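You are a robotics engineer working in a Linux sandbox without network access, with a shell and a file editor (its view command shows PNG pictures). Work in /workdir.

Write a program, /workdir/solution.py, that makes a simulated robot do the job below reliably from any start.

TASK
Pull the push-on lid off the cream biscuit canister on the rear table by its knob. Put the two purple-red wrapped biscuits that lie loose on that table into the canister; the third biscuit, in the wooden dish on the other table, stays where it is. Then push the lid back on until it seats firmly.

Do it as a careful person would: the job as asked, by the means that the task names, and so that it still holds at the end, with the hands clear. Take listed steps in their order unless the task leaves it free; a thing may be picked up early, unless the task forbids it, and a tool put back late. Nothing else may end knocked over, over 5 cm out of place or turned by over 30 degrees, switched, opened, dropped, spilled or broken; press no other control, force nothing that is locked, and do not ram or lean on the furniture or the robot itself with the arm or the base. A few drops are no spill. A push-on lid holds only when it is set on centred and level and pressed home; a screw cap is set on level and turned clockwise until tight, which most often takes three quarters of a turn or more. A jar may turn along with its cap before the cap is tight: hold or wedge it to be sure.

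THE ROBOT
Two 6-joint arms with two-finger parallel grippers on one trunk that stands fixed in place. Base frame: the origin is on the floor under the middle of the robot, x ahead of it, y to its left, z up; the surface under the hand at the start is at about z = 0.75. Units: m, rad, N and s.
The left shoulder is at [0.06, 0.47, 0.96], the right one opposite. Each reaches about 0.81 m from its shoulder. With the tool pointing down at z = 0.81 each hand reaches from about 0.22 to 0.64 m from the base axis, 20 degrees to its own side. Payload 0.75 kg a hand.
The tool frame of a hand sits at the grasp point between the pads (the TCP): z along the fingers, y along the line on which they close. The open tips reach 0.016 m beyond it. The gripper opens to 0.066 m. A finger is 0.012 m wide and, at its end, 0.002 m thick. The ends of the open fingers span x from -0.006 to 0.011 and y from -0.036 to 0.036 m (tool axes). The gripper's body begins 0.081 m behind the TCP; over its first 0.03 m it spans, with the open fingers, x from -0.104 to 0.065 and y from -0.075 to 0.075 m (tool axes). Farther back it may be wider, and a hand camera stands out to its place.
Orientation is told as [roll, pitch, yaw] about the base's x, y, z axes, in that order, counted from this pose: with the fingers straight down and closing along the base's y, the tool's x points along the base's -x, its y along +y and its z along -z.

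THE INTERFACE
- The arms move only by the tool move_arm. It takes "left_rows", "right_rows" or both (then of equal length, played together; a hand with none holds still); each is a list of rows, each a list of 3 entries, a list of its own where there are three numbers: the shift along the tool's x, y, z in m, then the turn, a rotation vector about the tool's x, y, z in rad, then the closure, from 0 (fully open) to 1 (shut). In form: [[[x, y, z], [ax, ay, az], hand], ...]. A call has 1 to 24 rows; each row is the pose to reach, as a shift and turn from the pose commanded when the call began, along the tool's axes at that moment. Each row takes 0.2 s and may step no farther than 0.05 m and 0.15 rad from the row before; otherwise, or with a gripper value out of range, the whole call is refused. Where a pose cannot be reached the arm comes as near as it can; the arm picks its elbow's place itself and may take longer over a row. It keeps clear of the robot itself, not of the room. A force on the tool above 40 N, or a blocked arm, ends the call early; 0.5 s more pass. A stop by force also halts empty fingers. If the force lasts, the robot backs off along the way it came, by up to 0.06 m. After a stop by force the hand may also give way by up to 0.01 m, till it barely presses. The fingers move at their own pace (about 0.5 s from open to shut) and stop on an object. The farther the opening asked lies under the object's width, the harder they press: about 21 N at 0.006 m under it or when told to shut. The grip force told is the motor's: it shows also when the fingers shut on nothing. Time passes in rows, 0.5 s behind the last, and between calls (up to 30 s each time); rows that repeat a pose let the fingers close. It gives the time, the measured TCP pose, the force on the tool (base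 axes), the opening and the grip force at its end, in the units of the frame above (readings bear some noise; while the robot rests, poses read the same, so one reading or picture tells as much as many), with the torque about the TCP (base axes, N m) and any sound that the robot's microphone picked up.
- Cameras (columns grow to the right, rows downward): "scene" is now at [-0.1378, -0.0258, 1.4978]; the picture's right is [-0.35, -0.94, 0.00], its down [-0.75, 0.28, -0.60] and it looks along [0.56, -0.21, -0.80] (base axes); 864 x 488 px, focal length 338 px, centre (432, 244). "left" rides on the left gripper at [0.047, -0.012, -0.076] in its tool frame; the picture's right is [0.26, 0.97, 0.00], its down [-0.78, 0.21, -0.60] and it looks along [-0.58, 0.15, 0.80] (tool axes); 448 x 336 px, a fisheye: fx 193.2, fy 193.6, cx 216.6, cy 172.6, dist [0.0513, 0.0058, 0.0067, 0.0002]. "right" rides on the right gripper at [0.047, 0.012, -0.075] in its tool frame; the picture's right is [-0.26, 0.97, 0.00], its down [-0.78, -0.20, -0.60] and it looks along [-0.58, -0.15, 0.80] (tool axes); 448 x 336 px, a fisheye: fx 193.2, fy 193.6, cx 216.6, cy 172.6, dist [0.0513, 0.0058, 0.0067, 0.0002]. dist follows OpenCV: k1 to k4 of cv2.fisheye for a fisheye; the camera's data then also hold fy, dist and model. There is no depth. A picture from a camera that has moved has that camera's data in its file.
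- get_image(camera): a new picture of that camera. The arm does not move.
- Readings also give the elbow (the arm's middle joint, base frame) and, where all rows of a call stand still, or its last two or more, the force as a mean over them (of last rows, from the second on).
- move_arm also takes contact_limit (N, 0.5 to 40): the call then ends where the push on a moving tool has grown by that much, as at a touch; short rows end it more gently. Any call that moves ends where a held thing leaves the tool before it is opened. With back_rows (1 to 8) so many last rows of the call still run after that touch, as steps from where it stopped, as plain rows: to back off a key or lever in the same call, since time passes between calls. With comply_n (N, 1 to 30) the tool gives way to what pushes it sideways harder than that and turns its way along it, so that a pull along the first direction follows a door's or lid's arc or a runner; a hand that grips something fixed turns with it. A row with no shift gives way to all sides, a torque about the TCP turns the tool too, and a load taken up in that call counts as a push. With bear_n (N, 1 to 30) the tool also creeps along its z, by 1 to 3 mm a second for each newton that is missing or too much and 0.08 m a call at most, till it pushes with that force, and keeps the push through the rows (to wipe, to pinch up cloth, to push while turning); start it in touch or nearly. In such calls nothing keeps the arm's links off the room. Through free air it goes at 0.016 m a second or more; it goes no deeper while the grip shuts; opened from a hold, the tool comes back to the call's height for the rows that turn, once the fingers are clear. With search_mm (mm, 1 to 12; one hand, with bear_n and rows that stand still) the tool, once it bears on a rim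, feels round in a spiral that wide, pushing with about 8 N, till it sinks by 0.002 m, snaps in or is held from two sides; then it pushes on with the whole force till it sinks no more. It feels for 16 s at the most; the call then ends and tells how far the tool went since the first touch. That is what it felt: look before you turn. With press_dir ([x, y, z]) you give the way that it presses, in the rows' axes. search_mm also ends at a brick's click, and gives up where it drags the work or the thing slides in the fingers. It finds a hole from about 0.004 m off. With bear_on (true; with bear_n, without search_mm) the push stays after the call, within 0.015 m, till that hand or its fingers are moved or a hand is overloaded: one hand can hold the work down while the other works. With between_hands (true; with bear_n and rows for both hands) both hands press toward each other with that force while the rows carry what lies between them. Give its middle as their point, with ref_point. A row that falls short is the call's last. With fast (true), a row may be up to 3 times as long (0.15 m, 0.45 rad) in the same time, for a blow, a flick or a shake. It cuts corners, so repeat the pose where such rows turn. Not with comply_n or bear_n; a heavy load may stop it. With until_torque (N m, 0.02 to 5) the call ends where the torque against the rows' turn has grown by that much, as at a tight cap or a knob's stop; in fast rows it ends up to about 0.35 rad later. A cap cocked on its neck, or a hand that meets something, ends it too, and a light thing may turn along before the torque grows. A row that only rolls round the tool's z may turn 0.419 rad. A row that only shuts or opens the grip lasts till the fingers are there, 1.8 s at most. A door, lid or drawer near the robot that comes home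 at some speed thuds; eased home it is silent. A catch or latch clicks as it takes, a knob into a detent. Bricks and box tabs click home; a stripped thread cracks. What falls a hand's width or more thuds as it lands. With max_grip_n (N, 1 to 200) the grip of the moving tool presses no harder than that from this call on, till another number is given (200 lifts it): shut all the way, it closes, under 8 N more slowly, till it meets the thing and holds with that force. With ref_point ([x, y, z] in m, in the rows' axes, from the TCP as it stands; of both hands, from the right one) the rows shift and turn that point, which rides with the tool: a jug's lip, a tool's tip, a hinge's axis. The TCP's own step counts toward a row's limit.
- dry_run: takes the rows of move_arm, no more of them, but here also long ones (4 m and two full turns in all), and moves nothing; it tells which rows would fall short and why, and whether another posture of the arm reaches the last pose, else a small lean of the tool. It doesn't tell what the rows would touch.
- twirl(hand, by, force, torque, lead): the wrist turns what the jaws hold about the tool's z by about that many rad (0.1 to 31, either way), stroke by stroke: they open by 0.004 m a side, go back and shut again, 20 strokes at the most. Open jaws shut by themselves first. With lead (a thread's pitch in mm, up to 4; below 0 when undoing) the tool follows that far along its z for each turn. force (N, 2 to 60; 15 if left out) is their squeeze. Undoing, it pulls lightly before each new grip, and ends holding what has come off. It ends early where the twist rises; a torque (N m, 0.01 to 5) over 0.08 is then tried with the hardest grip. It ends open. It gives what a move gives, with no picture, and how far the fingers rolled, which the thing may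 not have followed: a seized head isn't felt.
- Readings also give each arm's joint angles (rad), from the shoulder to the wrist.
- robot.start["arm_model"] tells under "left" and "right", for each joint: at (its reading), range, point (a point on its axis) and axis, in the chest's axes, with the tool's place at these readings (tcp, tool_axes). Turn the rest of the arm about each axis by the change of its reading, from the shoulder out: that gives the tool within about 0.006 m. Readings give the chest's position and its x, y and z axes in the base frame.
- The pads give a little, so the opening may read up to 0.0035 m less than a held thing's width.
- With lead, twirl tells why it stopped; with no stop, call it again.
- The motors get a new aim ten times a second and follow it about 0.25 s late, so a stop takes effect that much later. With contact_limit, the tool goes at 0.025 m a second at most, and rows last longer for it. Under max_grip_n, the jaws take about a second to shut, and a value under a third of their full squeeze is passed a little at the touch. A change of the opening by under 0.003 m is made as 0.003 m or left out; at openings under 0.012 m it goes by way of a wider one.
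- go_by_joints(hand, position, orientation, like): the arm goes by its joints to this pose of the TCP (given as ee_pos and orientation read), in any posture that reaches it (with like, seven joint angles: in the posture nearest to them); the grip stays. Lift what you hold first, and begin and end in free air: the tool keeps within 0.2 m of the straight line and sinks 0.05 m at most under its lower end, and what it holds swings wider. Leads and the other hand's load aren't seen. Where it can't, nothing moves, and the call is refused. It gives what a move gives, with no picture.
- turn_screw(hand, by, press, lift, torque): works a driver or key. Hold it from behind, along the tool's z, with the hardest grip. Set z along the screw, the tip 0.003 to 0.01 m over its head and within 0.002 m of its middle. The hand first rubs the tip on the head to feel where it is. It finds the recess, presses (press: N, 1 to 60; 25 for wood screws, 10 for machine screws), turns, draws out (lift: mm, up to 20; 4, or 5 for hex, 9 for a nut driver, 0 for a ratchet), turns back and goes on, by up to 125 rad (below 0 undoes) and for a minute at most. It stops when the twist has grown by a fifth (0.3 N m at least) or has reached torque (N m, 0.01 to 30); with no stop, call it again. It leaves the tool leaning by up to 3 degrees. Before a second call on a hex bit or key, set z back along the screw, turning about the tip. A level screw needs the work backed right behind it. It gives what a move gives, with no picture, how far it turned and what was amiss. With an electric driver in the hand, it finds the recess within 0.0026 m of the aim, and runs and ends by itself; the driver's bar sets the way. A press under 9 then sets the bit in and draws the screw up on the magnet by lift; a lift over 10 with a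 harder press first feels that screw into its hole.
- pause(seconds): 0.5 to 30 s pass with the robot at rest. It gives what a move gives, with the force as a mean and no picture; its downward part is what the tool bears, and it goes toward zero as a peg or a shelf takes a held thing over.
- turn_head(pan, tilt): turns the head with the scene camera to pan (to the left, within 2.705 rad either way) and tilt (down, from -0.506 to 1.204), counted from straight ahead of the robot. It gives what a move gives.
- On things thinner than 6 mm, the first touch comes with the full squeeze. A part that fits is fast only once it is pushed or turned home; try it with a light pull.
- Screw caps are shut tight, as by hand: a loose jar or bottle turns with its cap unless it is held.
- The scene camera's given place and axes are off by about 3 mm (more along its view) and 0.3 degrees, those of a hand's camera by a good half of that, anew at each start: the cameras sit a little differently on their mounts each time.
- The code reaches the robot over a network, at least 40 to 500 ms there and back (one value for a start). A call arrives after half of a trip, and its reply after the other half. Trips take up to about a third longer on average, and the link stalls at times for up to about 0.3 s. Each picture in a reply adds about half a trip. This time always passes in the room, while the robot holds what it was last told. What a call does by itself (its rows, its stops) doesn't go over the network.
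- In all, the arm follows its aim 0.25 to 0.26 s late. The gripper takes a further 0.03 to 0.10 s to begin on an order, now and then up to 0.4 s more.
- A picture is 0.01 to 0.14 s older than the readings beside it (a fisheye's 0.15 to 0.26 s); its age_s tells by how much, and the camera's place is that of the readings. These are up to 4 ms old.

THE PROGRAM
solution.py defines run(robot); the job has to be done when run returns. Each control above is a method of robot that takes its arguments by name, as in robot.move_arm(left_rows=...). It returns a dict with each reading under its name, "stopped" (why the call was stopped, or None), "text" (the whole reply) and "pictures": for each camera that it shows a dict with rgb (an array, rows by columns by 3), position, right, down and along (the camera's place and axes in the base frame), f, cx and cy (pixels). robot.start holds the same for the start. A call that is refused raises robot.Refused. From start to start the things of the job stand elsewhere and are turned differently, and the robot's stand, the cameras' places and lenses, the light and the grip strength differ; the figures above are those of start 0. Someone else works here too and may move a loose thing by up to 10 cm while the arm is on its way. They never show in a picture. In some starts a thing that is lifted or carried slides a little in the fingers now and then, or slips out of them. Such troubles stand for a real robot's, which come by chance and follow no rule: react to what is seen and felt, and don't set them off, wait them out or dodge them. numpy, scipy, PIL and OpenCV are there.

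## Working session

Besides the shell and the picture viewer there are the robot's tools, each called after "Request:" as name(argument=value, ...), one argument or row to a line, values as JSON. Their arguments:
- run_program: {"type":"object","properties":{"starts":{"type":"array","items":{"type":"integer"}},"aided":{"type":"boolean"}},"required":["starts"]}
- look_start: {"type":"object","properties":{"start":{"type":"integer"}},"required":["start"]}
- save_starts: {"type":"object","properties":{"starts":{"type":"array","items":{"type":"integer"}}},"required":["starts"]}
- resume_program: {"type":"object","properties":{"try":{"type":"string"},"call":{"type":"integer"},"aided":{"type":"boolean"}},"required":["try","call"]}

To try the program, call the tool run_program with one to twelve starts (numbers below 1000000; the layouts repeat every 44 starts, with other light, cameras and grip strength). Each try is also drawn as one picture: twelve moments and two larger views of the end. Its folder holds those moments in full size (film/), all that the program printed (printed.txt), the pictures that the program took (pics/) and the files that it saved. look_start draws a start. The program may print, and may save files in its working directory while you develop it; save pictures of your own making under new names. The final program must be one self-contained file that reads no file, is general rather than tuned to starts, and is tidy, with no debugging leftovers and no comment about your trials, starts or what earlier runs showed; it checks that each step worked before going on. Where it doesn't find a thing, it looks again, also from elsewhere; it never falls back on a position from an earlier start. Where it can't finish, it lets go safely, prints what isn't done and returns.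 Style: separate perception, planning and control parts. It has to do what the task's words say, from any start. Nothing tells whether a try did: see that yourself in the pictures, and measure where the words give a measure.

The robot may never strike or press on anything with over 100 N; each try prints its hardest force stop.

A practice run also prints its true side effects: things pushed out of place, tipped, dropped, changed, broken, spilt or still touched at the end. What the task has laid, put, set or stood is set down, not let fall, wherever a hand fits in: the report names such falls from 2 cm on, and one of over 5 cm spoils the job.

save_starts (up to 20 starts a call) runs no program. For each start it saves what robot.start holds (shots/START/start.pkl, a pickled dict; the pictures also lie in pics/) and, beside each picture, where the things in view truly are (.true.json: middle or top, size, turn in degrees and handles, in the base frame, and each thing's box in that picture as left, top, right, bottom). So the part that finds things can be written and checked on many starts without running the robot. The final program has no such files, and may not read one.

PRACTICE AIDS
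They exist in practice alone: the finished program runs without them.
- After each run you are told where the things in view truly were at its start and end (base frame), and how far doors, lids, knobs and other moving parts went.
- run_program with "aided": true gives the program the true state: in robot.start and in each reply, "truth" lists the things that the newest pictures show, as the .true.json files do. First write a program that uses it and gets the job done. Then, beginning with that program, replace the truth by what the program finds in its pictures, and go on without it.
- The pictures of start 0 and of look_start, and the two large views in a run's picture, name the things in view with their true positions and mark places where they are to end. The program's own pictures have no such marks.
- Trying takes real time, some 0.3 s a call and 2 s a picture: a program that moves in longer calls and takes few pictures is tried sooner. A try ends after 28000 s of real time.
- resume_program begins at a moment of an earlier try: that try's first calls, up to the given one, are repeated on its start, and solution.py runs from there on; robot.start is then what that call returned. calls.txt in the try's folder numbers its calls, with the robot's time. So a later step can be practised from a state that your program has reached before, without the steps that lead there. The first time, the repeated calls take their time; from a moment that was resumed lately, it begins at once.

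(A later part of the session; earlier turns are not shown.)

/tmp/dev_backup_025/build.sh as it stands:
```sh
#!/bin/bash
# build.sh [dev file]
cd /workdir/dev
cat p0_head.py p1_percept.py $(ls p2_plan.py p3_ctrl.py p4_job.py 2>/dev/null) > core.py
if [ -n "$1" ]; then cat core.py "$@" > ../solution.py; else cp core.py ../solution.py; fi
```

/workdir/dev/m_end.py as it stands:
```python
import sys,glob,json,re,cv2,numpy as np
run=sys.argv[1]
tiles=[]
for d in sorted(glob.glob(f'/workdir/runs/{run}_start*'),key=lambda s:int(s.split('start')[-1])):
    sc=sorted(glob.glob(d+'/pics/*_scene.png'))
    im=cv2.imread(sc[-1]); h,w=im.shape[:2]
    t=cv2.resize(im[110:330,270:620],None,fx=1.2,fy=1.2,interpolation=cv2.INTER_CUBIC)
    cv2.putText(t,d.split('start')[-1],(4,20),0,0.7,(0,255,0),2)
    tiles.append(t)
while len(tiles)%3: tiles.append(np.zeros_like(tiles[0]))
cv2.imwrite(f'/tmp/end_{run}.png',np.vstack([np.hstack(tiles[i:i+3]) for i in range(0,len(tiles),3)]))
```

View /tmp/end_040.png

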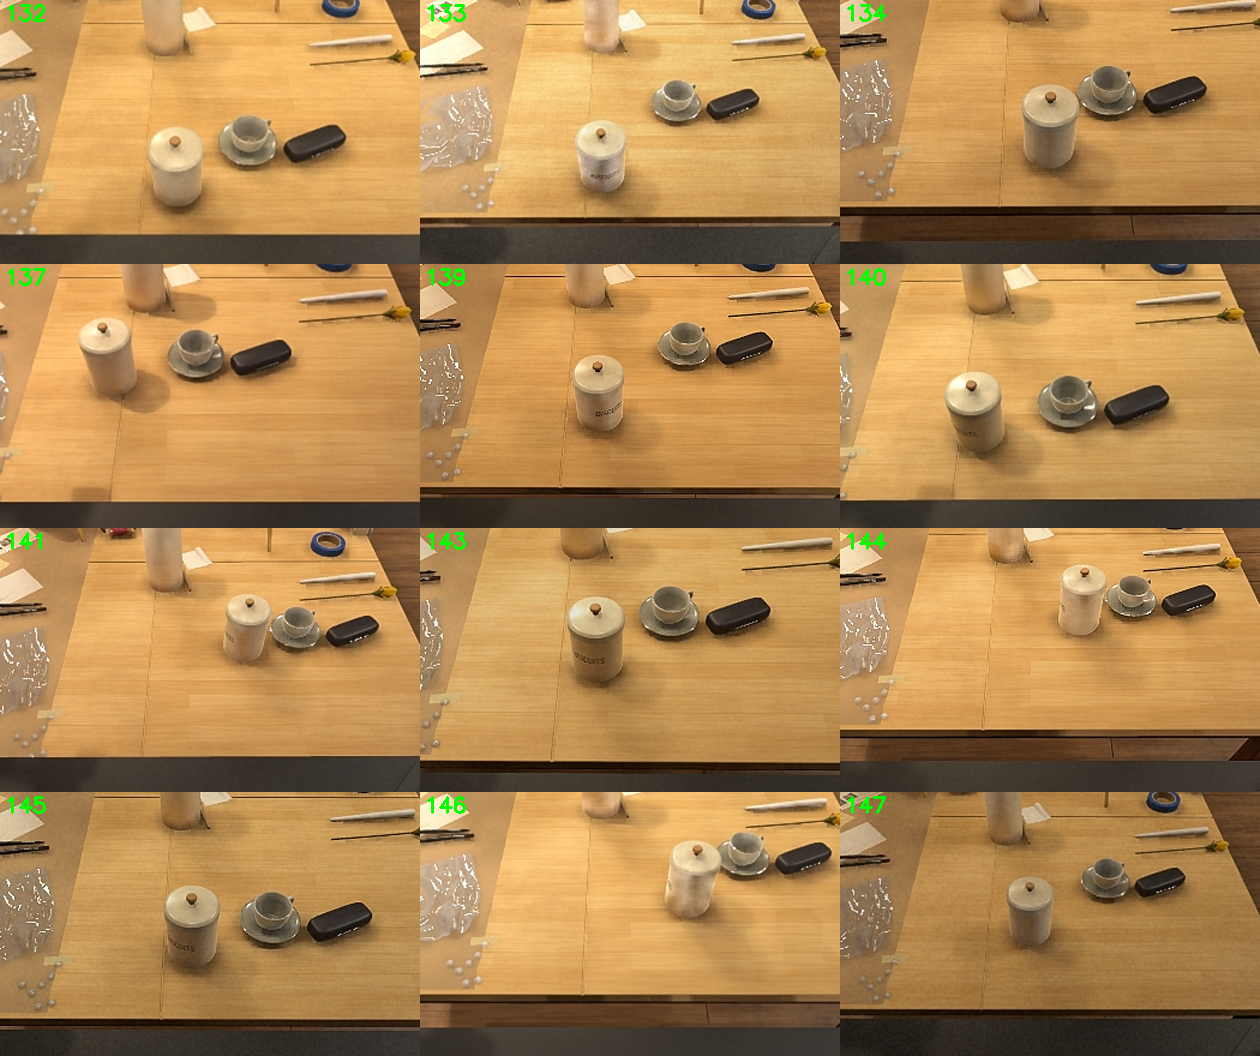

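Request:
run_program(
  starts=[32,33,34,35,36,37,38,39,40,41,42,43],
  aided=false,
)

```text
start 32: the program ran to its end; ended at 316 s after 170 calls; force stops 0; side effects: none; picture: runs/041_start32/film.png
truly, at the start (base frame, m): biscuit canister middle [0.56, 0.043, 0.817], turned 23.0 degrees; wrapped biscuit middle [0.423, -0.114, 0.758], turned -69.0 degrees; wrapped biscuit middle [0.319, 0.069, 0.758], turned 6.0 degrees; lid middle [0.56, 0.043, 0.893], turned 23.0 degrees; coffee cup middle [0.598, -0.176, 0.783], turned -55.0 degrees
truly, at the end (base frame, m): biscuit canister middle [0.559, 0.044, 0.817], turned 23.0 degrees; plastic wrapping film middle [0.458, 0.53, 0.754], its own corners [[0.62, 0.476, 0.758], [0.542, 0.679, 0.754], [0.304, 0.574, 0.762], [0.375, 0.421, 0.782]], 90% lying open
truly, parts that move: glasses case lid turns from 0 (shut) to 95 (open) degrees: -0 at the start, -0 to -0 on the way, -0 at the end
Done: both biscuits are in the canister, and the lid has snapped home.

start 33: the program ran to its end; ended at 258 s after 166 calls; force stops 0; side effects: none; picture: runs/041_start33/film.png
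truly, at the start (base frame, m): biscuit canister middle [0.525, -0.02, 0.817], turned -150.0 degrees; wrapped biscuit middle [0.494, -0.166, 0.758], turned 81.0 degrees; wrapped biscuit middle [0.338, 0.053, 0.758], turned -171.0 degrees; lid middle [0.525, -0.02, 0.893], turned -150.0 degrees; coffee cup middle [0.648, -0.221, 0.783], turned -55.0 degrees
truly, at the end (base frame, m): biscuit canister middle [0.525, -0.02, 0.817], turned -150.0 degrees; wrapped biscuit middle [0.525, -0.02, 0.788], turned -177.0 degrees; plastic wrapping film middle [0.508, 0.48, 0.754], its own corners [[0.67, 0.426, 0.758], [0.592, 0.629, 0.754], [0.354, 0.524, 0.762], [0.425, 0.371, 0.782]], 90% lying open
truly, parts that move: glasses case lid turns from 0 (shut) to 95 (open) degrees: -0 at the start, -0 to -0 on the way, -0 at the end
Done: both biscuits are in the canister, and the lid has snapped home.

start 34: the program ran to its end; ended at 404 s after 245 calls; force stops 0; side effects: none; picture: runs/041_start34/film.png
truly, at the start (base frame, m): biscuit canister middle [0.453, 0.1, 0.817], turned 94.0 degrees; wrapped biscuit middle [0.304, 0.029, 0.758], turned 41.0 degrees; wrapped biscuit middle [0.378, 0.241, 0.758], turned 151.0 degrees; lid middle [0.453, 0.1, 0.893], turned 94.0 degrees; plastic wrapping film middle [0.508, 0.53, 0.754], its own corners [[0.67, 0.476, 0.758], [0.592, 0.679, 0.754], [0.354, 0.574, 0.762], [0.425, 0.421, 0.782]], 90% lying open; coffee cup middle [0.585, -0.083, 0.783], turned -55.0 degrees; saucer middle [0.578, -0.073, 0.76], turned 90.0 degrees; glasses case lid middle [0.57, -0.228, 0.779], turned to -0.0 degrees (shut 0.0, open 95.0)
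truly, at the end (base frame, m): biscuit canister middle [0.452, 0.101, 0.817], turned 94.0 degrees; plastic wrapping film middle [0.508, 0.53, 0.754], its own corners [[0.67, 0.476, 0.758], [0.592, 0.679, 0.754], [0.354, 0.574, 0.762], [0.425, 0.421, 0.782]], 90% lying open
truly, parts that move: glasses case lid turns from 0 (shut) to 95 (open) degrees: -0 at the start, -0 to -0 on the way, -0 at the end
Done: both biscuits are in the canister, and the lid has snapped home.

start 35: the program ran to its end; ended at 420 s after 239 calls; force stops 0; side effects: none; picture: runs/041_start35/film.png
truly, at the start (base frame, m): biscuit canister middle [0.452, 0.147, 0.817], turned -174.0 degrees; wrapped biscuit middle [0.427, -0.021, 0.758], turned 109.0 degrees; wrapped biscuit middle [0.523, 0.284, 0.758], turned 162.0 degrees; lid middle [0.452, 0.147, 0.893], turned -174.0 degrees; coffee cup middle [0.598, -0.083, 0.783], turned -55.0 degrees; saucer middle [0.591, -0.073, 0.76], turned 90.0 degrees
truly, at the end (base frame, m): biscuit canister middle [0.45, 0.144, 0.817], turned -177.0 degrees; plastic wrapping film middle [0.458, 0.48, 0.754], its own corners [[0.62, 0.426, 0.758], [0.542, 0.629, 0.754], [0.304, 0.524, 0.762], [0.375, 0.371, 0.782]], 90% lying open; lid middle [0.45, 0.144, 0.893], turned -172.0 degrees
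truly, parts that move: glasses case lid turns from 0 (shut) to 95 (open) degrees: -0 at the start, -0 to -0 on the way, -0 at the end
Done: both biscuits are in the canister, and the lid has snapped home.

start 36: the program ran to its end; ended at 353 s after 208 calls; force stops 0; side effects: none; picture: runs/041_start36/film.png
truly, at the start (base frame, m): biscuit canister middle [0.595, -0.058, 0.817], turned 9.0 degrees; wrapped biscuit middle [0.437, -0.097, 0.758], turned 45.0 degrees; wrapped biscuit middle [0.445, 0.152, 0.758], turned 79.0 degrees; lid middle [0.595, -0.058, 0.893], turned 9.0 degrees; coffee cup middle [0.648, -0.225, 0.783], turned -55.0 degrees
truly, at the end (base frame, m): biscuit canister middle [0.594, -0.059, 0.817], turned 8.0 degrees; wrapped biscuit middle [0.594, -0.059, 0.788], turned -91.0 degrees; plastic wrapping film middle [0.508, 0.48, 0.754], its own corners [[0.67, 0.426, 0.758], [0.592, 0.629, 0.754], [0.354, 0.524, 0.762], [0.425, 0.371, 0.782]], 90% lying open
truly, parts that move: glasses case lid turns from 0 (shut) to 95 (open) degrees: -0 at the start, -0 to -0 on the way, -0 at the end
Done: both biscuits are in the canister, and the lid has snapped home.

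start 37: the program ran to its end; ended at 290 s after 169 calls; force stops 0; side effects: none; picture: runs/041_start37/film.png
truly, at the start (base frame, m): biscuit canister middle [0.496, 0.088, 0.817], turned -24.0 degrees; wrapped biscuit middle [0.365, 0.0, 0.758], turned -109.0 degrees; wrapped biscuit middle [0.317, 0.17, 0.758], turned 78.0 degrees; lid middle [0.496, 0.088, 0.893], turned -24.0 degrees; plastic wrapping film middle [0.458, 0.48, 0.754], its own corners [[0.62, 0.426, 0.758], [0.542, 0.629, 0.754], [0.304, 0.524, 0.762], [0.375, 0.371, 0.782]], 90% lying open; coffee cup middle [0.559, -0.133, 0.783], turned -55.0 degrees; saucer middle [0.552, -0.123, 0.76], turned 90.0 degrees; glasses case lid middle [0.544, -0.278, 0.779], turned to -0.0 degrees (shut 0.0, open 95.0)
truly, at the end (base frame, m): biscuit canister middle [0.496, 0.088, 0.817], turned -24.0 degrees; plastic wrapping film middle [0.458, 0.48, 0.754], its own corners [[0.62, 0.426, 0.758], [0.542, 0.629, 0.754], [0.304, 0.524, 0.762], [0.375, 0.371, 0.782]], 90% lying open
truly, parts that move: glasses case lid turns from 0 (shut) to 95 (open) degrees: -0 at the start, -0 to -0 on the way, -0 at the end
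Done: both biscuits are in the canister, and the lid has snapped home.

start 38: the program ran to its end; ended at 366 s after 226 calls; force stops 1, the hardest at 40 N; side effects: none; picture: runs/041_start38/film.png
truly, at the start (base frame, m): biscuit canister middle [0.527, 0.125, 0.817], turned 149.0 degrees; wrapped biscuit middle [0.399, -0.121, 0.758], turned 82.0 degrees; wrapped biscuit middle [0.487, 0.269, 0.758], turned -138.0 degrees; lid middle [0.527, 0.125, 0.893], turned 149.0 degrees; plastic wrapping film middle [0.558, 0.43, 0.754], its own corners [[0.72, 0.376, 0.758], [0.642, 0.579, 0.754], [0.404, 0.474, 0.762], [0.475, 0.321, 0.782]], 90% lying open
truly, at the end (base frame, m): biscuit canister middle [0.525, 0.126, 0.817], turned 148.0 degrees; glass pebble middle [0.389, 0.299, 0.753], turned 130.0 degrees; plastic wrapping film middle [0.558, 0.43, 0.754], its own corners [[0.72, 0.376, 0.758], [0.642, 0.58, 0.751], [0.401, 0.475, 0.758], [0.476, 0.312, 0.779]], 92% lying open; glass pebble middle [0.419, 0.289, 0.753], turned 90.0 degrees
truly, parts that move: glasses case lid turns from 0 (shut) to 95 (open) degrees: -0 at the start, -0 to -0 on the way, -0 at the end
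Setback: the left hand does not hold what it should.
Done: both biscuits are in the canister, and the lid has snapped home.

start 39: the program ran to its end; ended at 317 s after 177 calls; force stops 0; side effects: none; picture: runs/041_start39/film.png
truly, at the start (base frame, m): biscuit canister middle [0.553, 0.073, 0.817], turned -39.0 degrees; wrapped biscuit middle [0.501, -0.147, 0.758], turned -143.0 degrees; wrapped biscuit middle [0.56, 0.214, 0.758], turned -108.0 degrees; lid middle [0.553, 0.073, 0.893], turned -39.0 degrees
truly, at the end (base frame, m): biscuit canister middle [0.553, 0.073, 0.817], turned -39.0 degrees; wrapped biscuit middle [0.764, 0.159, 0.758], turned 96.0 degrees; wrapped biscuit middle [0.554, 0.074, 0.77], turned -36.0 degrees; plastic wrapping film middle [0.558, 0.53, 0.754], its own corners [[0.719, 0.476, 0.758], [0.642, 0.68, 0.754], [0.404, 0.574, 0.762], [0.475, 0.421, 0.782]], 90% lying open
truly, parts that move: glasses case lid turns from 0 (shut) to 95 (open) degrees: -0 at the start, -0 to -0 on the way, -0 at the end
Setback: no way was found to take a biscuit.
Setback: no way was found to take a biscuit.
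Setback: no way was found to take a biscuit.
Setback: no way was found to take a biscuit.
Setback: no way was found to take a biscuit.
Setback: no way was found to take a biscuit.
Setback: no way was found to take a biscuit.
Setback: no way was found to take a biscuit.
Setback: no way was found to take a biscuit.
Setback: no way was found to take a biscuit.
Setback: no way was found to take a biscuit.
Setback: no way was found to take a biscuit.
Not done: 1 of the biscuits did not get into the canister, and the lid has not been pushed home over both biscuits.

start 40: the program ran to its end; ended at 453 s after 259 calls; force stops 0; side effects: none; picture: runs/041_start40/film.png
truly, at the start (base frame, m): biscuit canister middle [0.526, -0.001, 0.817], turned -63.0 degrees; wrapped biscuit middle [0.364, -0.185, 0.758], turned -49.0 degrees; wrapped biscuit middle [0.391, 0.205, 0.758], turned 44.0 degrees; lid middle [0.526, -0.001, 0.893], turned -63.0 degrees
truly, at the end (base frame, m): biscuit canister middle [0.526, -0.001, 0.817], turned -62.0 degrees; plastic wrapping film middle [0.458, 0.53, 0.754], its own corners [[0.619, 0.476, 0.758], [0.542, 0.68, 0.754], [0.304, 0.574, 0.762], [0.375, 0.421, 0.782]], 90% lying open; glasses case lid middle [0.583, -0.388, 0.779], turned to -0.0 degrees (shut 0.0, open 95.0)
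truly, parts that move: glasses case lid turns from 0 (shut) to 95 (open) degrees: -0 at the start, -0 to -0 on the way, -0 at the end
Setback: the left arm was stopped (stopped in row 5 (left hand): the held thing left the tool; the commanded pose is now the measured one).
Setback: the biscuit has turned in the fingers.
Setback: the right hand does not hold what it should.
Done: both biscuits are in the canister, and the lid has snapped home.

start 41: the program ran to its end; ended at 332 s after 203 calls; force stops 0; side effects: none; picture: runs/041_start41/film.png
truly, at the start (base frame, m): biscuit canister middle [0.56, 0.005, 0.817], turned 78.0 degrees; wrapped biscuit middle [0.422, -0.212, 0.758], turned 70.0 degrees; wrapped biscuit middle [0.451, 0.084, 0.758], turned -76.0 degrees; lid middle [0.56, 0.005, 0.893], turned 78.0 degrees; coffee cup middle [0.648, -0.214, 0.783], turned -55.0 degrees; saucer middle [0.641, -0.204, 0.76], turned 90.0 degrees
truly, at the end (base frame, m): biscuit canister middle [0.559, 0.006, 0.817], turned 78.0 degrees; plastic wrapping film middle [0.508, 0.53, 0.754], its own corners [[0.67, 0.476, 0.758], [0.592, 0.679, 0.754], [0.354, 0.574, 0.762], [0.425, 0.421, 0.782]], 90% lying open
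truly, parts that move: glasses case lid turns from 0 (shut) to 95 (open) degrees: -0 at the start, -0 to -0 on the way, -0 at the end
Setback: the right hand does not hold what it should.
Done: both biscuits are in the canister, and the lid has snapped home.

start 42: the program ran to its end; ended at 328 s after 165 calls; force stops 0; side effects: none; picture: runs/041_start42/film.png
truly, at the start (base frame, m): biscuit canister middle [0.458, -0.056, 0.817], turned 25.0 degrees; wrapped biscuit middle [0.368, -0.218, 0.758], turned -26.0 degrees; wrapped biscuit middle [0.432, 0.128, 0.758], turned -33.0 degrees; lid middle [0.458, -0.056, 0.893], turned 25.0 degrees
truly, at the end (base frame, m): biscuit canister middle [0.458, -0.057, 0.817], turned 24.0 degrees; wrapped biscuit middle [0.458, -0.057, 0.769], turned 76.0 degrees; wrapped biscuit middle [0.457, -0.057, 0.787], turned -80.0 degrees; plastic wrapping film middle [0.508, 0.48, 0.754], its own corners [[0.67, 0.426, 0.758], [0.592, 0.629, 0.754], [0.354, 0.524, 0.762], [0.425, 0.371, 0.782]], 90% lying open
truly, parts that move: glasses case lid turns from 0 (shut) to 95 (open) degrees: -0 at the start, -0 to -0 on the way, -0 at the end
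Done: both biscuits are in the canister, and the lid has snapped home.

start 43: the program ran to its end; ended at 312 s after 173 calls; force stops 1, the hardest at 40 N; side effects: none; picture: runs/041_start43/film.png
truly, at the start (base frame, m): biscuit canister middle [0.394, 0.06, 0.817], turned 73.0 degrees; wrapped biscuit middle [0.271, -0.063, 0.758], turned -90.0 degrees; wrapped biscuit middle [0.457, 0.212, 0.758], turned 2.0 degrees; lid middle [0.394, 0.06, 0.893], turned 73.0 degrees; coffee cup middle [0.528, -0.133, 0.783], turned -55.0 degrees; saucer middle [0.521, -0.123, 0.76], turned 90.0 degrees; glasses case lid middle [0.512, -0.278, 0.779], turned to -0.0 degrees (shut 0.0, open 95.0); glasses case middle [0.512, -0.278, 0.759], turned 114.0 degrees
truly, at the end (base frame, m): biscuit canister middle [0.393, 0.061, 0.817], turned 74.0 degrees; plastic wrapping film middle [0.508, 0.48, 0.754], its own corners [[0.67, 0.426, 0.758], [0.592, 0.629, 0.754], [0.354, 0.524, 0.762], [0.425, 0.371, 0.782]], 90% lying open; glass pebble middle [0.369, 0.339, 0.753], turned 90.0 degrees; glasses case lid middle [0.512, -0.278, 0.779], turned to -0.0 degrees (shut 0.0, open 95.0)
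truly, parts that move: glasses case lid turns from 0 (shut) to 95 (open) degrees: -0 at the start, -0 to -0 on the way, -0 at the end
Done: both biscuits are in the canister, and the lid has snapped home.
```

```bash
cd /workdir && cut -c1-150 runs/041_start39/calls.txt | awk '{printf "%s | ", $0} NR%6==0{print ""}' | head -50; ls runs/041_start39/pics/*.png | xargs -n1 basename | tr '\n' ' '; python3 dev/m_end.py 041
```

```text
1 0.8 s go_by_joints | 2 3.7 s move_arm | 3 4.5 s go_by_joints | 4 8.0 s move_arm | 5 9.2 s turn_head | 6 10.5 s pause | 
7 10.6 s get_image | 8 13.3 s move_arm | 9 17.8 s move_arm | 10 19.2 s move_arm | 11 19.4 s get_image | 12 21.1 s move_arm | 
13 22.5 s move_arm | 14 22.6 s get_image | 15 24.4 s move_arm | 16 25.7 s move_arm | 17 27.1 s move_arm | 18 29.6 s move_arm | 
19 31.6 s move_arm | 20 33.2 s move_arm | 21 35.9 s move_arm | 22 38.6 s move_arm | 23 39.8 s move_arm | 24 41.0 s move_arm | 
25 42.3 s move_arm | 26 43.5 s move_arm | 27 44.8 s move_arm | 28 46.0 s move_arm | 29 47.3 s move_arm | 30 48.5 s move_arm | 
31 49.8 s move_arm | 32 51.0 s move_arm | 33 52.1 s move_arm | 34 53.5 s move_arm | 35 56.2 s move_arm | 36 60.7 s move_arm | 
37 60.8 s get_image | 38 64.8 s move_arm | 39 68.9 s move_arm | 40 69.0 s get_image | 41 71.0 s move_arm | 42 71.1 s get_image | 
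43 73.0 s move_arm | 44 73.1 s get_image | 45 74.9 s move_arm | 46 76.3 s move_arm | 47 77.6 s move_arm | 48 78.8 s move_arm | 
49 80.1 s move_arm | 50 81.4 s move_arm | 51 82.7 s move_arm | 52 83.9 s move_arm | 53 85.2 s move_arm | 54 86.4 s move_arm | 
55 88.1 s move_arm | 56 90.0 s move_arm | 57 92.6 s move_arm | 58 97.9 s move_arm | 59 99.3 s move_arm | 60 99.4 s get_image | 
61 99.7 s get_image | 62 102.0 s move_arm | 63 102.1 s get_image | 64 103.5 s move_arm | 65 105.0 s move_arm | 66 106.4 s move_arm | 
67 107.9 s move_arm | 68 109.3 s move_arm | 69 110.8 s move_arm | 70 112.2 s move_arm | 71 113.7 s move_arm | 72 115.1 s move_arm | 
73 116.6 s move_arm | 74 116.7 s get_image | 75 118.3 s move_arm | 76 119.8 s move_arm | 77 121.2 s move_arm | 78 122.7 s move_arm | 
79 125.0 s move_arm | 80 126.1 s pause | 81 128.4 s move_arm | 82 130.0 s move_arm | 83 135.5 s move_arm | 84 139.8 s move_arm | 
85 139.9 s get_image | 86 145.1 s move_arm | 87 149.3 s move_arm | 88 149.5 s get_image | 89 151.4 s move_arm | 90 151.6 s get_image | 
91 153.4 s move_arm | 92 153.5 s get_image | 93 155.1 s move_arm | 94 156.5 s move_arm | 95 157.7 s move_arm | 96 159.0 s move_arm | 
97 160.3 s move_arm | 98 161.5 s move_arm | 99 162.9 s move_arm | 100 163.9 s move_arm | 101 165.4 s move_arm | 102 167.2 s move_arm | 
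103 169.9 s move_arm | 104 174.2 s move_arm | 105 176.8 s move_arm | 106 178.0 s move_arm | 107 179.3 s move_arm | 108 180.6 s move_arm | 
109 181.8 s move_arm | 110 183.1 s move_arm | 111 184.3 s move_arm | 112 185.6 s move_arm | 113 186.8 s move_arm | 114 188.1 s move_arm | 
115 189.5 s move_arm | 116 190.6 s move_arm | 117 192.0 s move_arm | 118 194.9 s move_arm | 119 199.3 s move_arm | 120 199.5 s get_image | 
121 202.5 s move_arm | 122 207.8 s move_arm | 123 207.9 s get_image | 124 209.9 s move_arm | 125 210.0 s get_image | 126 211.9 s move_arm | 
127 212.1 s get_image | 128 213.7 s move_arm | 129 214.9 s move_arm | 130 216.2 s move_arm | 131 217.4 s move_arm | 132 218.7 s move_arm | 
133 219.9 s move_arm | 134 221.1 s move_arm | 135 222.4 s move_arm | 136 223.9 s move_arm | 137 225.7 s move_arm | 138 228.4 s move_arm | 
139 233.7 s move_arm | 140 234.9 s move_arm | 141 235.1 s get_image | 142 235.3 s get_image | 143 237.7 s move_arm | 144 237.8 s get_image | 
145 239.2 s move_arm | 146 240.6 s move_arm | 147 242.1 s move_arm | 148 243.6 s move_arm | 149 245.0 s move_arm | 150 246.4 s move_arm | 
151 247.9 s move_arm | 152 249.4 s move_arm | 153 251.0 s move_arm | 154 252.3 s move_arm | 155 252.4 s get_image | 156 254.0 s move_arm | 
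157 255.7 s move_arm | 158 257.3 s move_arm | 159 259.0 s move_arm | 160 260.4 s move_arm | 161 261.6 s pause | 162 263.8 s move_arm | 
163 265.4 s move_arm | 164 270.9 s move_arm | 165 275.1 s move_arm | 166 275.3 s get_image | 167 279.1 s get_image | 168 282.9 s get_image | 
169 286.6 s get_image | 170 290.4 s get_image | 171 294.2 s get_image | 172 298.0 s get_image | 173 301.5 s get_image | 174 305.1 s get_image | 
175 309.1 s get_image | 176 312.8 s get_image | 177 316.7 s get_image | 000_left.png 000_right.png 000_scene.png 008_scene.png 013_left.png 016_left.png 046_scene.png 050_scene.png 052_left.png 054_left.png 075_left.png 076_left.png 078_left.png 092_left.png 106_scene.png 110_scene.png 112_right.png 114_right.png 147_scene.png 150_scene.png 152_left.png 154_left.png 170_left.png 171_left.png 173_left.png 185_left.png 198_scene.png 199_scene.png 200_scene.png 201_scene.png 202_scene.png 203_scene.png 204_scene.png 205_scene.png 206_scene.png 207_scene.png 208_scene.png 209_scene.png 
```

View /workdir/runs/041_start39/film.png

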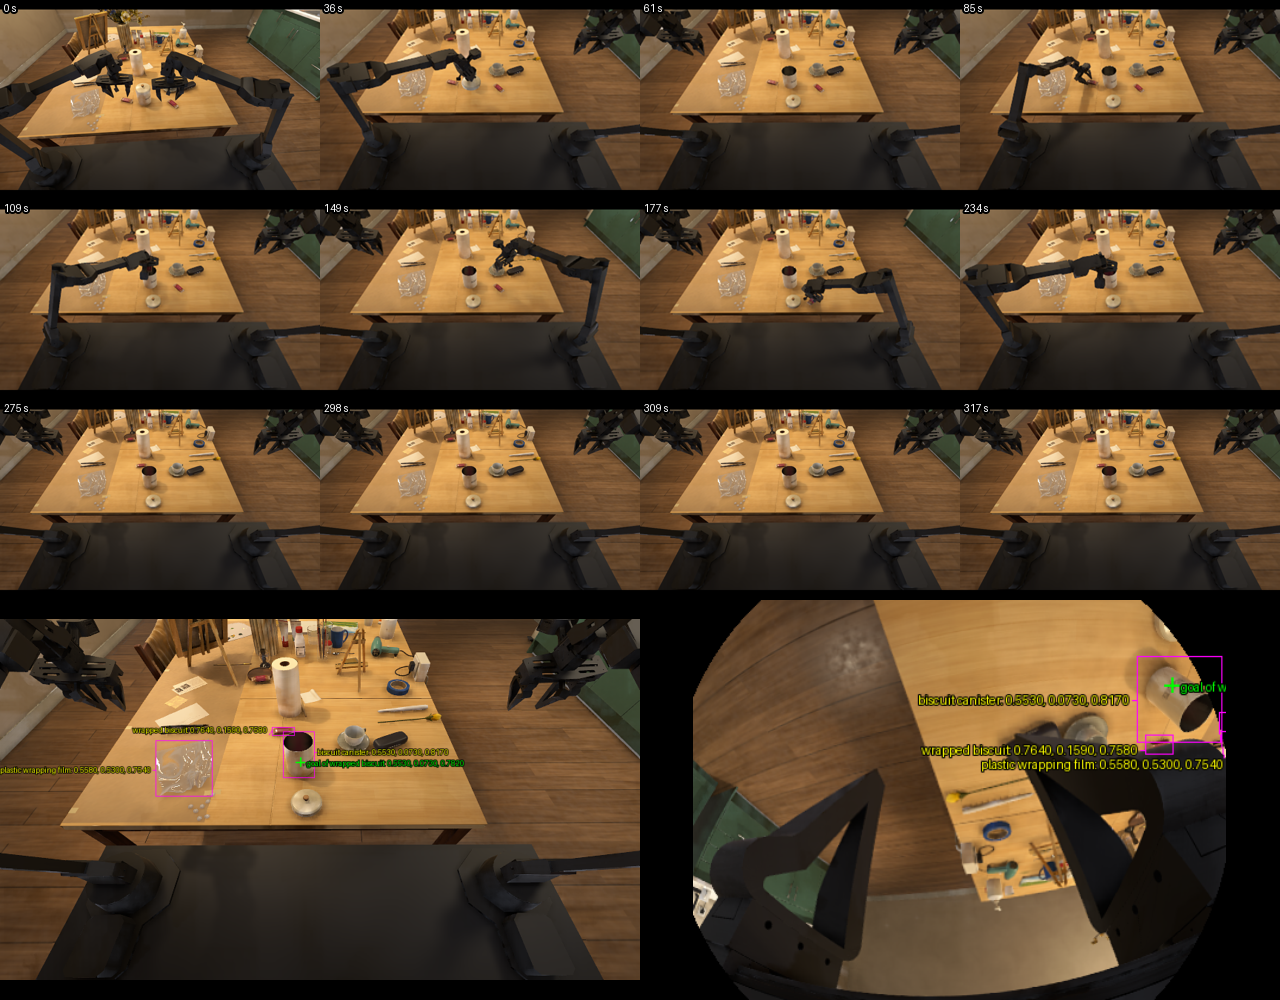

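```bash
cd /workdir/runs/041_start39/pics && python3 - <<'E'
import cv2,numpy as np
names=['052_left','054_left','075_left','076_left','078_left','092_left','170_left','173_left','185_left']
t=[]
for n in names:
    im=cv2.imread(n+'.png'); cv2.putText(im,n,(4,20),0,0.7,(0,255,0),2); t.append(im)
m=np.vstack([np.hstack(t[i:i+3]) for i in (0,3,6)])
s=np.hstack([cv2.resize(cv2.imread(n+'.png')[110:290,300:524],None,fx=2,fy=2) for n in ('046_scene','106_scene','198_scene')])
cv2.imwrite('/tmp/a.png',np.vstack([m,s]))
E
```

```text
(no output)
```

View /tmp/a.png

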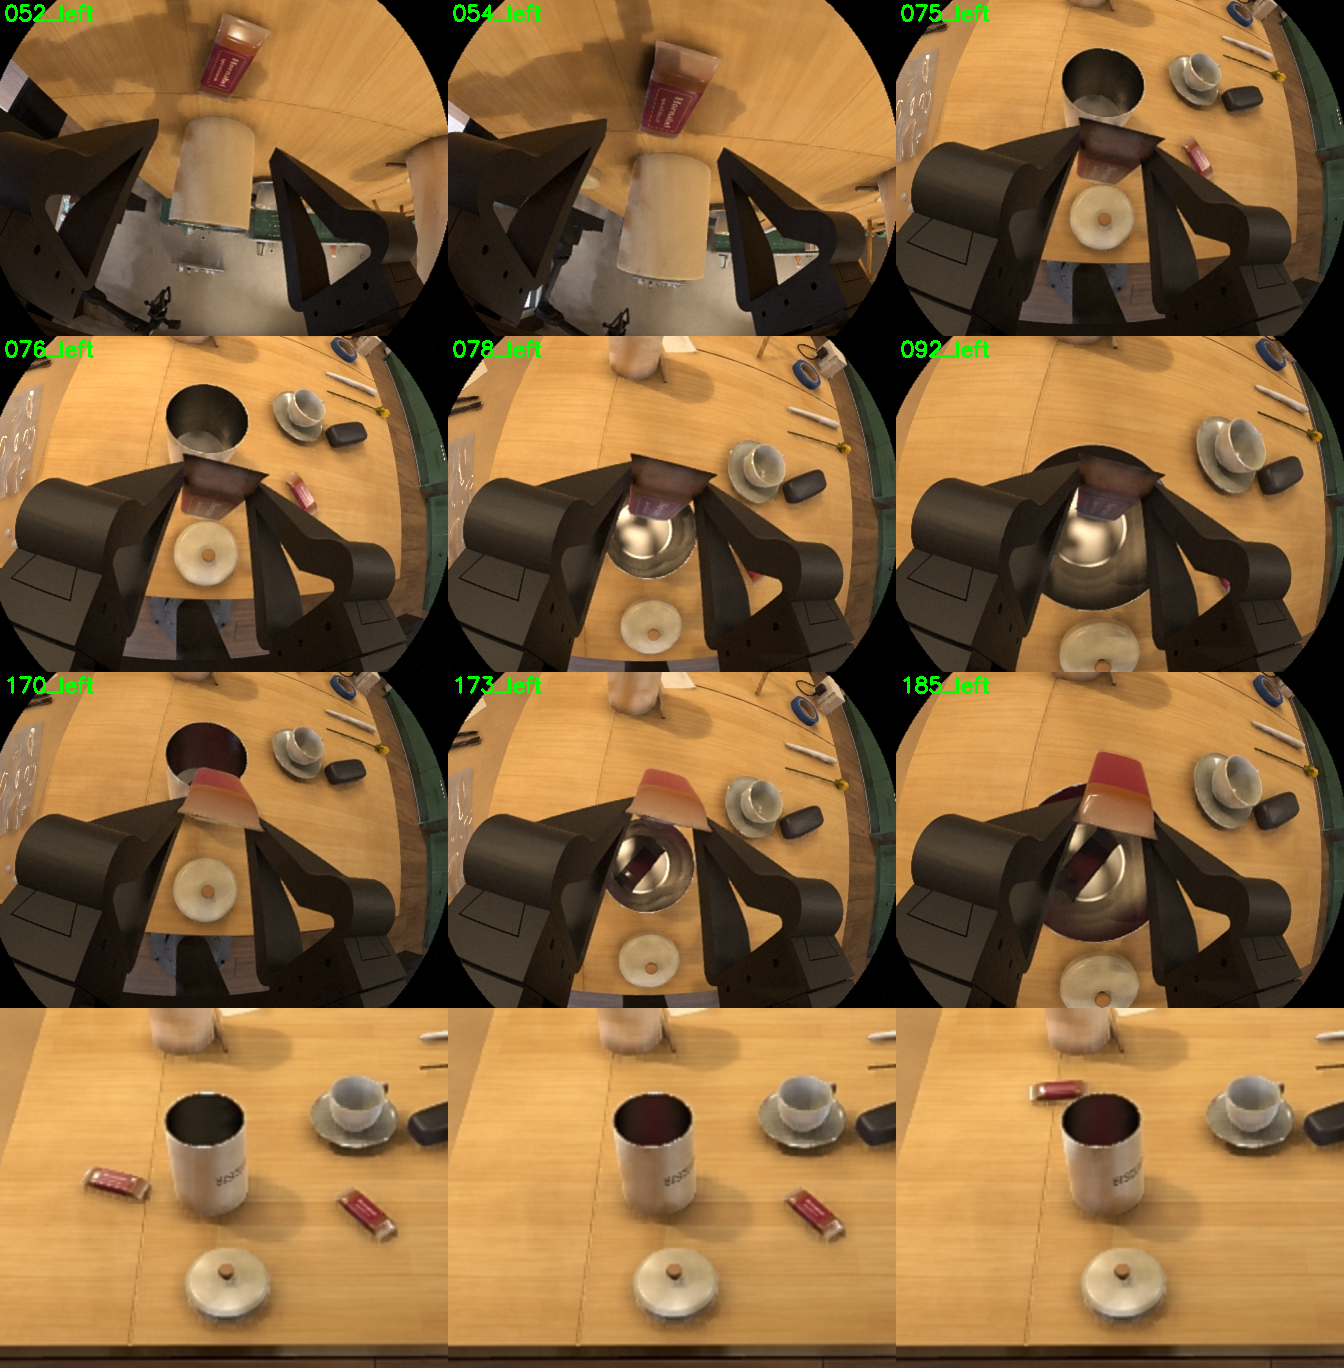

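```bash
cd /workdir/dev && ls -t | head -40; cat t_droop*.py 2>/dev/null | head -80; cat dbg.py | head -40; cat notes.sh
```

```text
m_end.py
core.py
t_end.py
d_hold.py
p2_plan.py
d_force.py
p4_job.py
t_mc2.py
d_one.py
dwrap.py
p3_ctrl.py
t_pick.py
d_high.py
t_piv3.py
p1_percept.py
p0_head.py
t_ins.py
t_plan2.py
e8.py
t_piv2.py
t_piv.py
t91.py
t94.py
t_edge6.py
t_edge5.py
t_edge4.py
t_edge3.py
t_edge2.py
t_edge.py
d_blind.py
t_mc.py
t_plan.py
t_reach.py
t_far.py
t_false2.py
d_fake.py
t_wall.py
t_off.py
t_moved.py
t_held.py
import sys,core
from core import *
from show import logof
np.set_printoptions(precision=4,suppress=True,linewidth=150)
def load(run,i,log=None):
    log=log or logof(run)
    c,p=list(log[i][2]['pictures'].items())[0]
    r=[l[2] for l in log[:i] if 'left_ee_pos' in l[2]][-1]; v=View(p); tool=None
    if c!='scene':
        tool=Pose(r[c+'_ee_pos'],Rotation.from_euler('xyz',r[c+'_orientation']).as_matrix()@STRAIGHT_DOWN); v.hide_fingers(tool,r[c+'_gripper_width'])
    return v,tool,r
FITS=[]
_f=core.fit_outline
def fo(view,parts,*a):
    s=_f(view,parts,*a); FITS.append((view,parts,s)); return s
core.fit_outline=fo
def draw(fit,k=2,cue=False):
    v,parts,s=fit
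    im=v.rgb[:,:,::-1].astype(np.uint8) if not cue else cv2.cvtColor(np.clip((v.cues[cue]-np.percentile(v.cues[cue],5))*400,0,255).astype(np.uint8),cv2.COLOR_GRAY2BGR)
    im=cv2.resize(im,None,fx=k,fy=k,interpolation=cv2.INTER_CUBIC)
    for sh,c,least,n in parts:
        px=v.project(v.outline(s.pose.apply(sh),n)); nn,g,st,vis=find_edges(v,c,px,2)
        for u,gg,ss,vv in zip(px,g,st,vis):
            col=(128,128,128) if not vv else (0,0,255) if ss<.8*least else (0,255,255) if abs(gg)>1.2 else (255,0,0)
            cv2.circle(im,(int((u[0]+.5)*k),int((u[1]+.5)*k)),2 if k>1 else 1,col,-1)
    cs,_=cv2.findContours(cv2.resize(v.hidden,None,fx=k,fy=k),cv2.RETR_LIST,cv2.CHAIN_APPROX_NONE); cv2.drawContours(im,cs,-1,(0,255,0),1)
    cv2.putText(im,f'{s.support:.2f}',(5,20),0,.6,(0,255,0),2)
    return im
def out(ims,n=2):
    while len(ims)%n: ims.append(ims[0]*0)
    cv2.imwrite('/workdir/pics/sheet.png',np.vstack([np.hstack(ims[i:i+n]) for i in range(0,len(ims),n)]))
#!/bin/bash
# notes.sh RUN [pattern]
for d in /workdir/runs/$1*; do echo "== $d"; grep -E "${2:-.}" $d/notes.txt | sed 's/, /,/g; s/\b0\.\([0-9]\)/.\1/g' | cut -c1-${W:-170}; done
```

View /workdir/runs/041_start38/film.png

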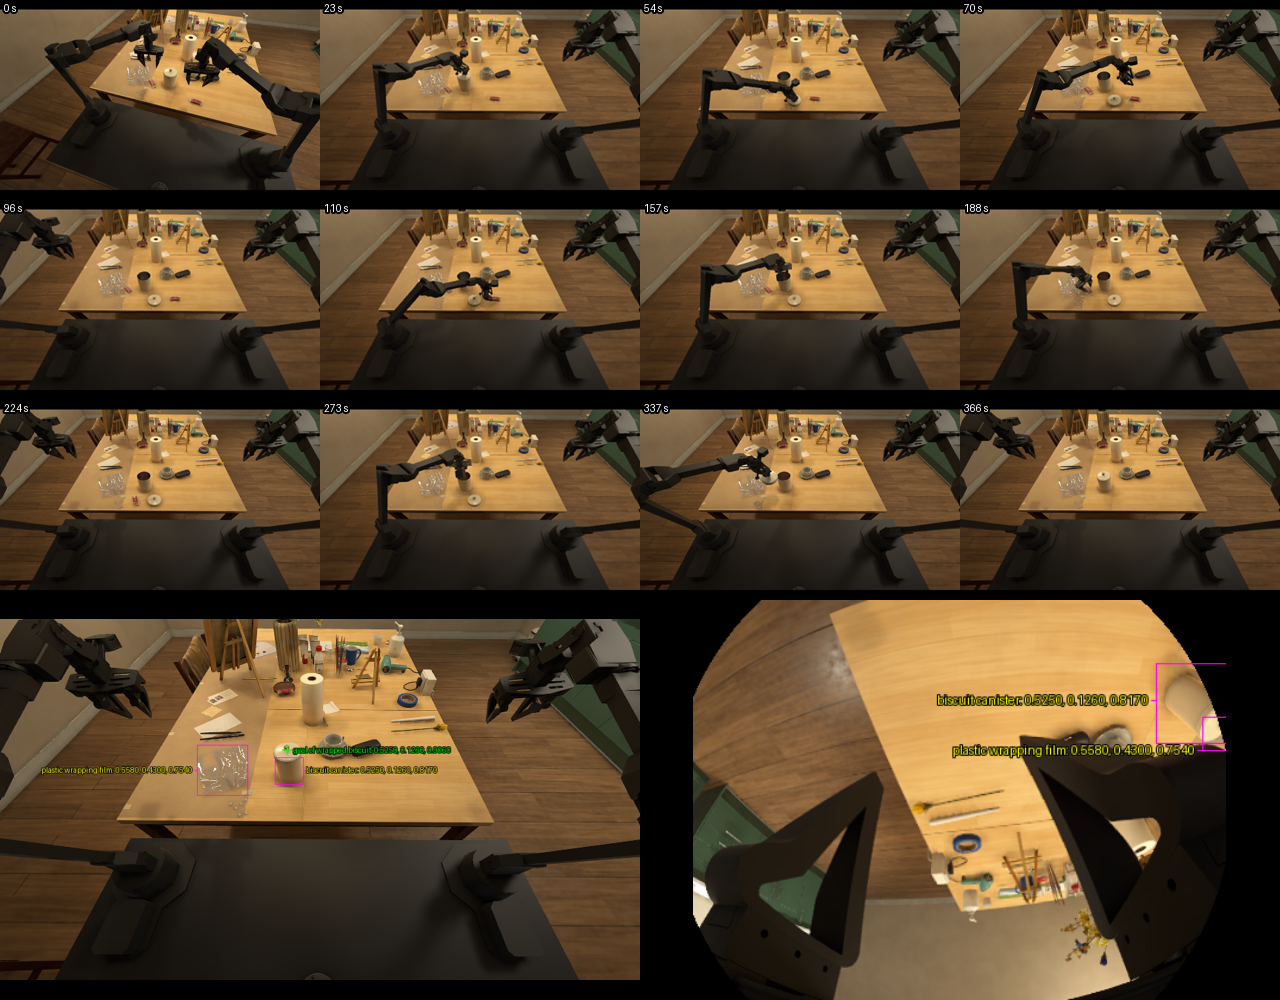

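```bash
cd /workdir/dev && cp ../solution.py /tmp/final_041.py && mkdir -p /tmp/dev_backup_041 && cp p?_*.py dwrap.py build.sh /tmp/dev_backup_041/ && ./build.sh dwrap.py && cat t_piv3.py && cat show.py | head -30 && cat d_hold.py
```

```text
from dbg import *
import pickle
R=pickle.load(open('/tmp/piv.pkl','rb')); A=[r for r in R if r['n']==0]
O=[]
for r in A:
    v=View(r['pic']); v.hide_fingers(r['tool'],r['w'])
    B=r['tool']@biscuit_grip(0.,r['tilt']).inverse()
    O.append((round(np.degrees(measure_droop(v,BISCUIT,B))),None if r['piv'] is None else round(r['piv']),r['run'][1:3]+'_'+r['run'][9:],r['i'],r['tilt']))
O.sort(key=lambda o:-o[0]); print(O[:14]); print(O[-8:]); print(np.histogram([o[0] for o in O],np.arange(-18,25,3)))
import pickle,sys,numpy as np,cv2,glob
def logof(run):
    return pickle.load(open(glob.glob(f'/workdir/runs/{run}*/log.pkl')[0] if '_' not in run else f'/workdir/runs/{run}/log.pkl','rb'))
if __name__=='__main__':
    ims=[]
    for a in sys.argv[1:]:
        run,ids=a.split(':'); log=logof(run)
        if ids=='h': ids=[i for i,l in enumerate(log) if l[0]=='get_image' and l[1]['camera']!='scene']
        elif ids=='s': ids=[i for i,l in enumerate(log) if l[0]=='get_image' and l[1]['camera']=='scene']
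        else: ids=map(int,ids.split(','))
        for i in ids:
            c,p=list(log[i][2]['pictures'].items())[0]; im=p['rgb'][:,:,::-1]
            if c=='scene': im=im[50:386,208:656]
            im=im.copy(); cv2.putText(im,f'{run}:{i}',(5,20),0,.6,(0,255,0),2); ims.append(im)
    n=min(4,len(ims))
    while len(ims)%n: ims.append(ims[0]*0)
    cv2.imwrite('/workdir/pics/sheet.png',np.vstack([np.hstack(ims[i:i+n]) for i in range(0,len(ims),n)]))
_init2 = Job.__init__
def _init3(self, robot):
    _init2(self, robot); self.link.sounds = 'pop'
    a = self.arms['left']; a.held, a.hold, a.closure = BISCUIT, biscuit_grip(0., .65), 1.0
    try: self.check_biscuit(a)
    except Setback as s: print('first:', s)
Job.__init__ = _init3
MOST_STEPS = 3
```

Request:
run_program(
  starts=[38,39,40,41,43],
  aided=true,
)

```text
start 38: the program ran to its end; ended at 335 s after 206 calls; force stops 0; side effects: none; picture: runs/042_start38/film.png
truly, at the start (base frame, m): biscuit canister middle [0.527, 0.125, 0.817], turned 149.0 degrees; wrapped biscuit middle [0.399, -0.121, 0.758], turned 82.0 degrees; wrapped biscuit middle [0.487, 0.269, 0.758], turned -138.0 degrees; lid middle [0.527, 0.125, 0.893], turned 149.0 degrees; plastic wrapping film middle [0.558, 0.43, 0.754], its own corners [[0.72, 0.376, 0.758], [0.642, 0.579, 0.754], [0.404, 0.474, 0.762], [0.475, 0.321, 0.782]], 90% lying open
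truly, at the end (base frame, m): biscuit canister middle [0.525, 0.126, 0.817], turned 149.0 degrees; glass pebble middle [0.389, 0.299, 0.753], turned 130.0 degrees; plastic wrapping film middle [0.558, 0.43, 0.754], its own corners [[0.72, 0.376, 0.757], [0.642, 0.58, 0.751], [0.401, 0.476, 0.759], [0.476, 0.313, 0.779]], 93% lying open; glass pebble middle [0.419, 0.289, 0.753], turned 90.0 degrees
truly, parts that move: glasses case lid turns from 0 (shut) to 95 (open) degrees: -0 at the start, -0 to -0 on the way, -0 at the end
Done: both biscuits are in the canister, and the lid has snapped home.
END unseen bis[0.525, 0.126, 0.817]t0 wra[0.525, 0.126, 0.769]t12 [[0.525, 0.126, 0.769]]

start 39: the program ran to its end; ended at 373 s after 223 calls; force stops 0; side effects: none; picture: runs/042_start39/film.png
truly, at the start (base frame, m): biscuit canister middle [0.553, 0.073, 0.817], turned -39.0 degrees; wrapped biscuit middle [0.501, -0.147, 0.758], turned -143.0 degrees; wrapped biscuit middle [0.56, 0.214, 0.758], turned -108.0 degrees; lid middle [0.553, 0.073, 0.893], turned -39.0 degrees
truly, at the end (base frame, m): biscuit canister middle [0.553, 0.073, 0.817], turned -40.0 degrees; plastic wrapping film middle [0.558, 0.53, 0.754], its own corners [[0.719, 0.476, 0.758], [0.642, 0.68, 0.754], [0.404, 0.574, 0.762], [0.475, 0.421, 0.782]], 90% lying open
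truly, parts that move: glasses case lid turns from 0 (shut) to 95 (open) degrees: -0 at the start, -0 to -0 on the way, -0 at the end
Setback: the left arm was stopped (stopped in row 7 (left hand): the held thing left the tool; the commanded pose is now the measured one).
Done: both biscuits are in the canister, and the lid has snapped home.
END unseen bis[0.553, 0.073, 0.817]t0 wra[0.541, 0.079, 0.789]t133 [[0.541, 0.079, 0.789]]

start 40: the program ran to its end; ended at 357 s after 207 calls; force stops 0; side effects: none; picture: runs/042_start40/film.png
truly, at the start (base frame, m): biscuit canister middle [0.526, -0.001, 0.817], turned -63.0 degrees; wrapped biscuit middle [0.364, -0.185, 0.758], turned -49.0 degrees; wrapped biscuit middle [0.391, 0.205, 0.758], turned 44.0 degrees; lid middle [0.526, -0.001, 0.893], turned -63.0 degrees
truly, at the end (base frame, m): biscuit canister middle [0.526, -0.001, 0.817], turned -63.0 degrees; plastic wrapping film middle [0.458, 0.53, 0.754], its own corners [[0.619, 0.476, 0.758], [0.542, 0.68, 0.754], [0.304, 0.574, 0.762], [0.375, 0.421, 0.782]], 90% lying open; glasses case lid middle [0.583, -0.388, 0.779], turned to -0.0 degrees (shut 0.0, open 95.0)
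truly, parts that move: glasses case lid turns from 0 (shut) to 95 (open) degrees: -0 at the start, -0 to -0 on the way, -0 at the end
Setback: the left arm was stopped (stopped in row 9 (left hand): the held thing left the tool; the commanded pose is now the measured one).
Done: both biscuits are in the canister, and the lid has snapped home.
END unseen bis[0.526, -0.001, 0.817]t0 wra[0.526, -0.001, 0.788]t166 wra[0.526, -0.001, 0.771]t167 [[0.526, -0.001, 0.788], [0.526, -0.001, 0.771]]

start 41: the program ran to its end; ended at 285 s after 171 calls; force stops 0; side effects: none; picture: runs/042_start41/film.png
truly, at the start (base frame, m): biscuit canister middle [0.56, 0.005, 0.817], turned 78.0 degrees; wrapped biscuit middle [0.422, -0.212, 0.758], turned 70.0 degrees; wrapped biscuit middle [0.451, 0.084, 0.758], turned -76.0 degrees; lid middle [0.56, 0.005, 0.893], turned 78.0 degrees; coffee cup middle [0.648, -0.214, 0.783], turned -55.0 degrees; saucer middle [0.641, -0.204, 0.76], turned 90.0 degrees
truly, at the end (base frame, m): biscuit canister middle [0.56, 0.006, 0.817], turned 78.0 degrees; plastic wrapping film middle [0.508, 0.53, 0.754], its own corners [[0.67, 0.476, 0.758], [0.592, 0.679, 0.754], [0.354, 0.574, 0.762], [0.425, 0.421, 0.782]], 90% lying open
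truly, parts that move: glasses case lid turns from 0 (shut) to 95 (open) degrees: -0 at the start, -0 to -0 on the way, -0 at the end
Done: both biscuits are in the canister, and the lid has snapped home.
END unseen bis[0.56, 0.006, 0.817]t0 wra[0.559, 0.007, 0.77]t167 wra[0.573, -0.002, 0.791]t129 [[0.559, 0.007, 0.77], [0.573, -0.002, 0.791]]

start 43: the program ran to its end; ended at 309 s after 172 calls; force stops 1, the hardest at 42 N; side effects: none; picture: runs/042_start43/film.png
truly, at the start (base frame, m): biscuit canister middle [0.394, 0.06, 0.817], turned 73.0 degrees; wrapped biscuit middle [0.271, -0.063, 0.758], turned -90.0 degrees; wrapped biscuit middle [0.457, 0.212, 0.758], turned 2.0 degrees; lid middle [0.394, 0.06, 0.893], turned 73.0 degrees; coffee cup middle [0.528, -0.133, 0.783], turned -55.0 degrees; saucer middle [0.521, -0.123, 0.76], turned 90.0 degrees; glasses case lid middle [0.512, -0.278, 0.779], turned to -0.0 degrees (shut 0.0, open 95.0); glasses case middle [0.512, -0.278, 0.759], turned 114.0 degrees
truly, at the end (base frame, m): biscuit canister middle [0.395, 0.059, 0.817], turned 71.0 degrees; plastic wrapping film middle [0.508, 0.48, 0.754], its own corners [[0.67, 0.426, 0.758], [0.592, 0.629, 0.754], [0.354, 0.524, 0.762], [0.425, 0.371, 0.782]], 90% lying open; glass pebble middle [0.369, 0.339, 0.753], turned 90.0 degrees; glasses case lid middle [0.512, -0.278, 0.779], turned to -0.0 degrees (shut 0.0, open 95.0)
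truly, parts that move: glasses case lid turns from 0 (shut) to 95 (open) degrees: -0 at the start, -0 to -0 on the way, -0 at the end
Done: both biscuits are in the canister, and the lid has snapped home.
END unseen bis[0.395, 0.059, 0.817]t0 wra[0.395, 0.059, 0.788]t167 wra[0.395, 0.059, 0.769]t12 [[0.395, 0.059, 0.788], [0.395, 0.059, 0.769]]
```

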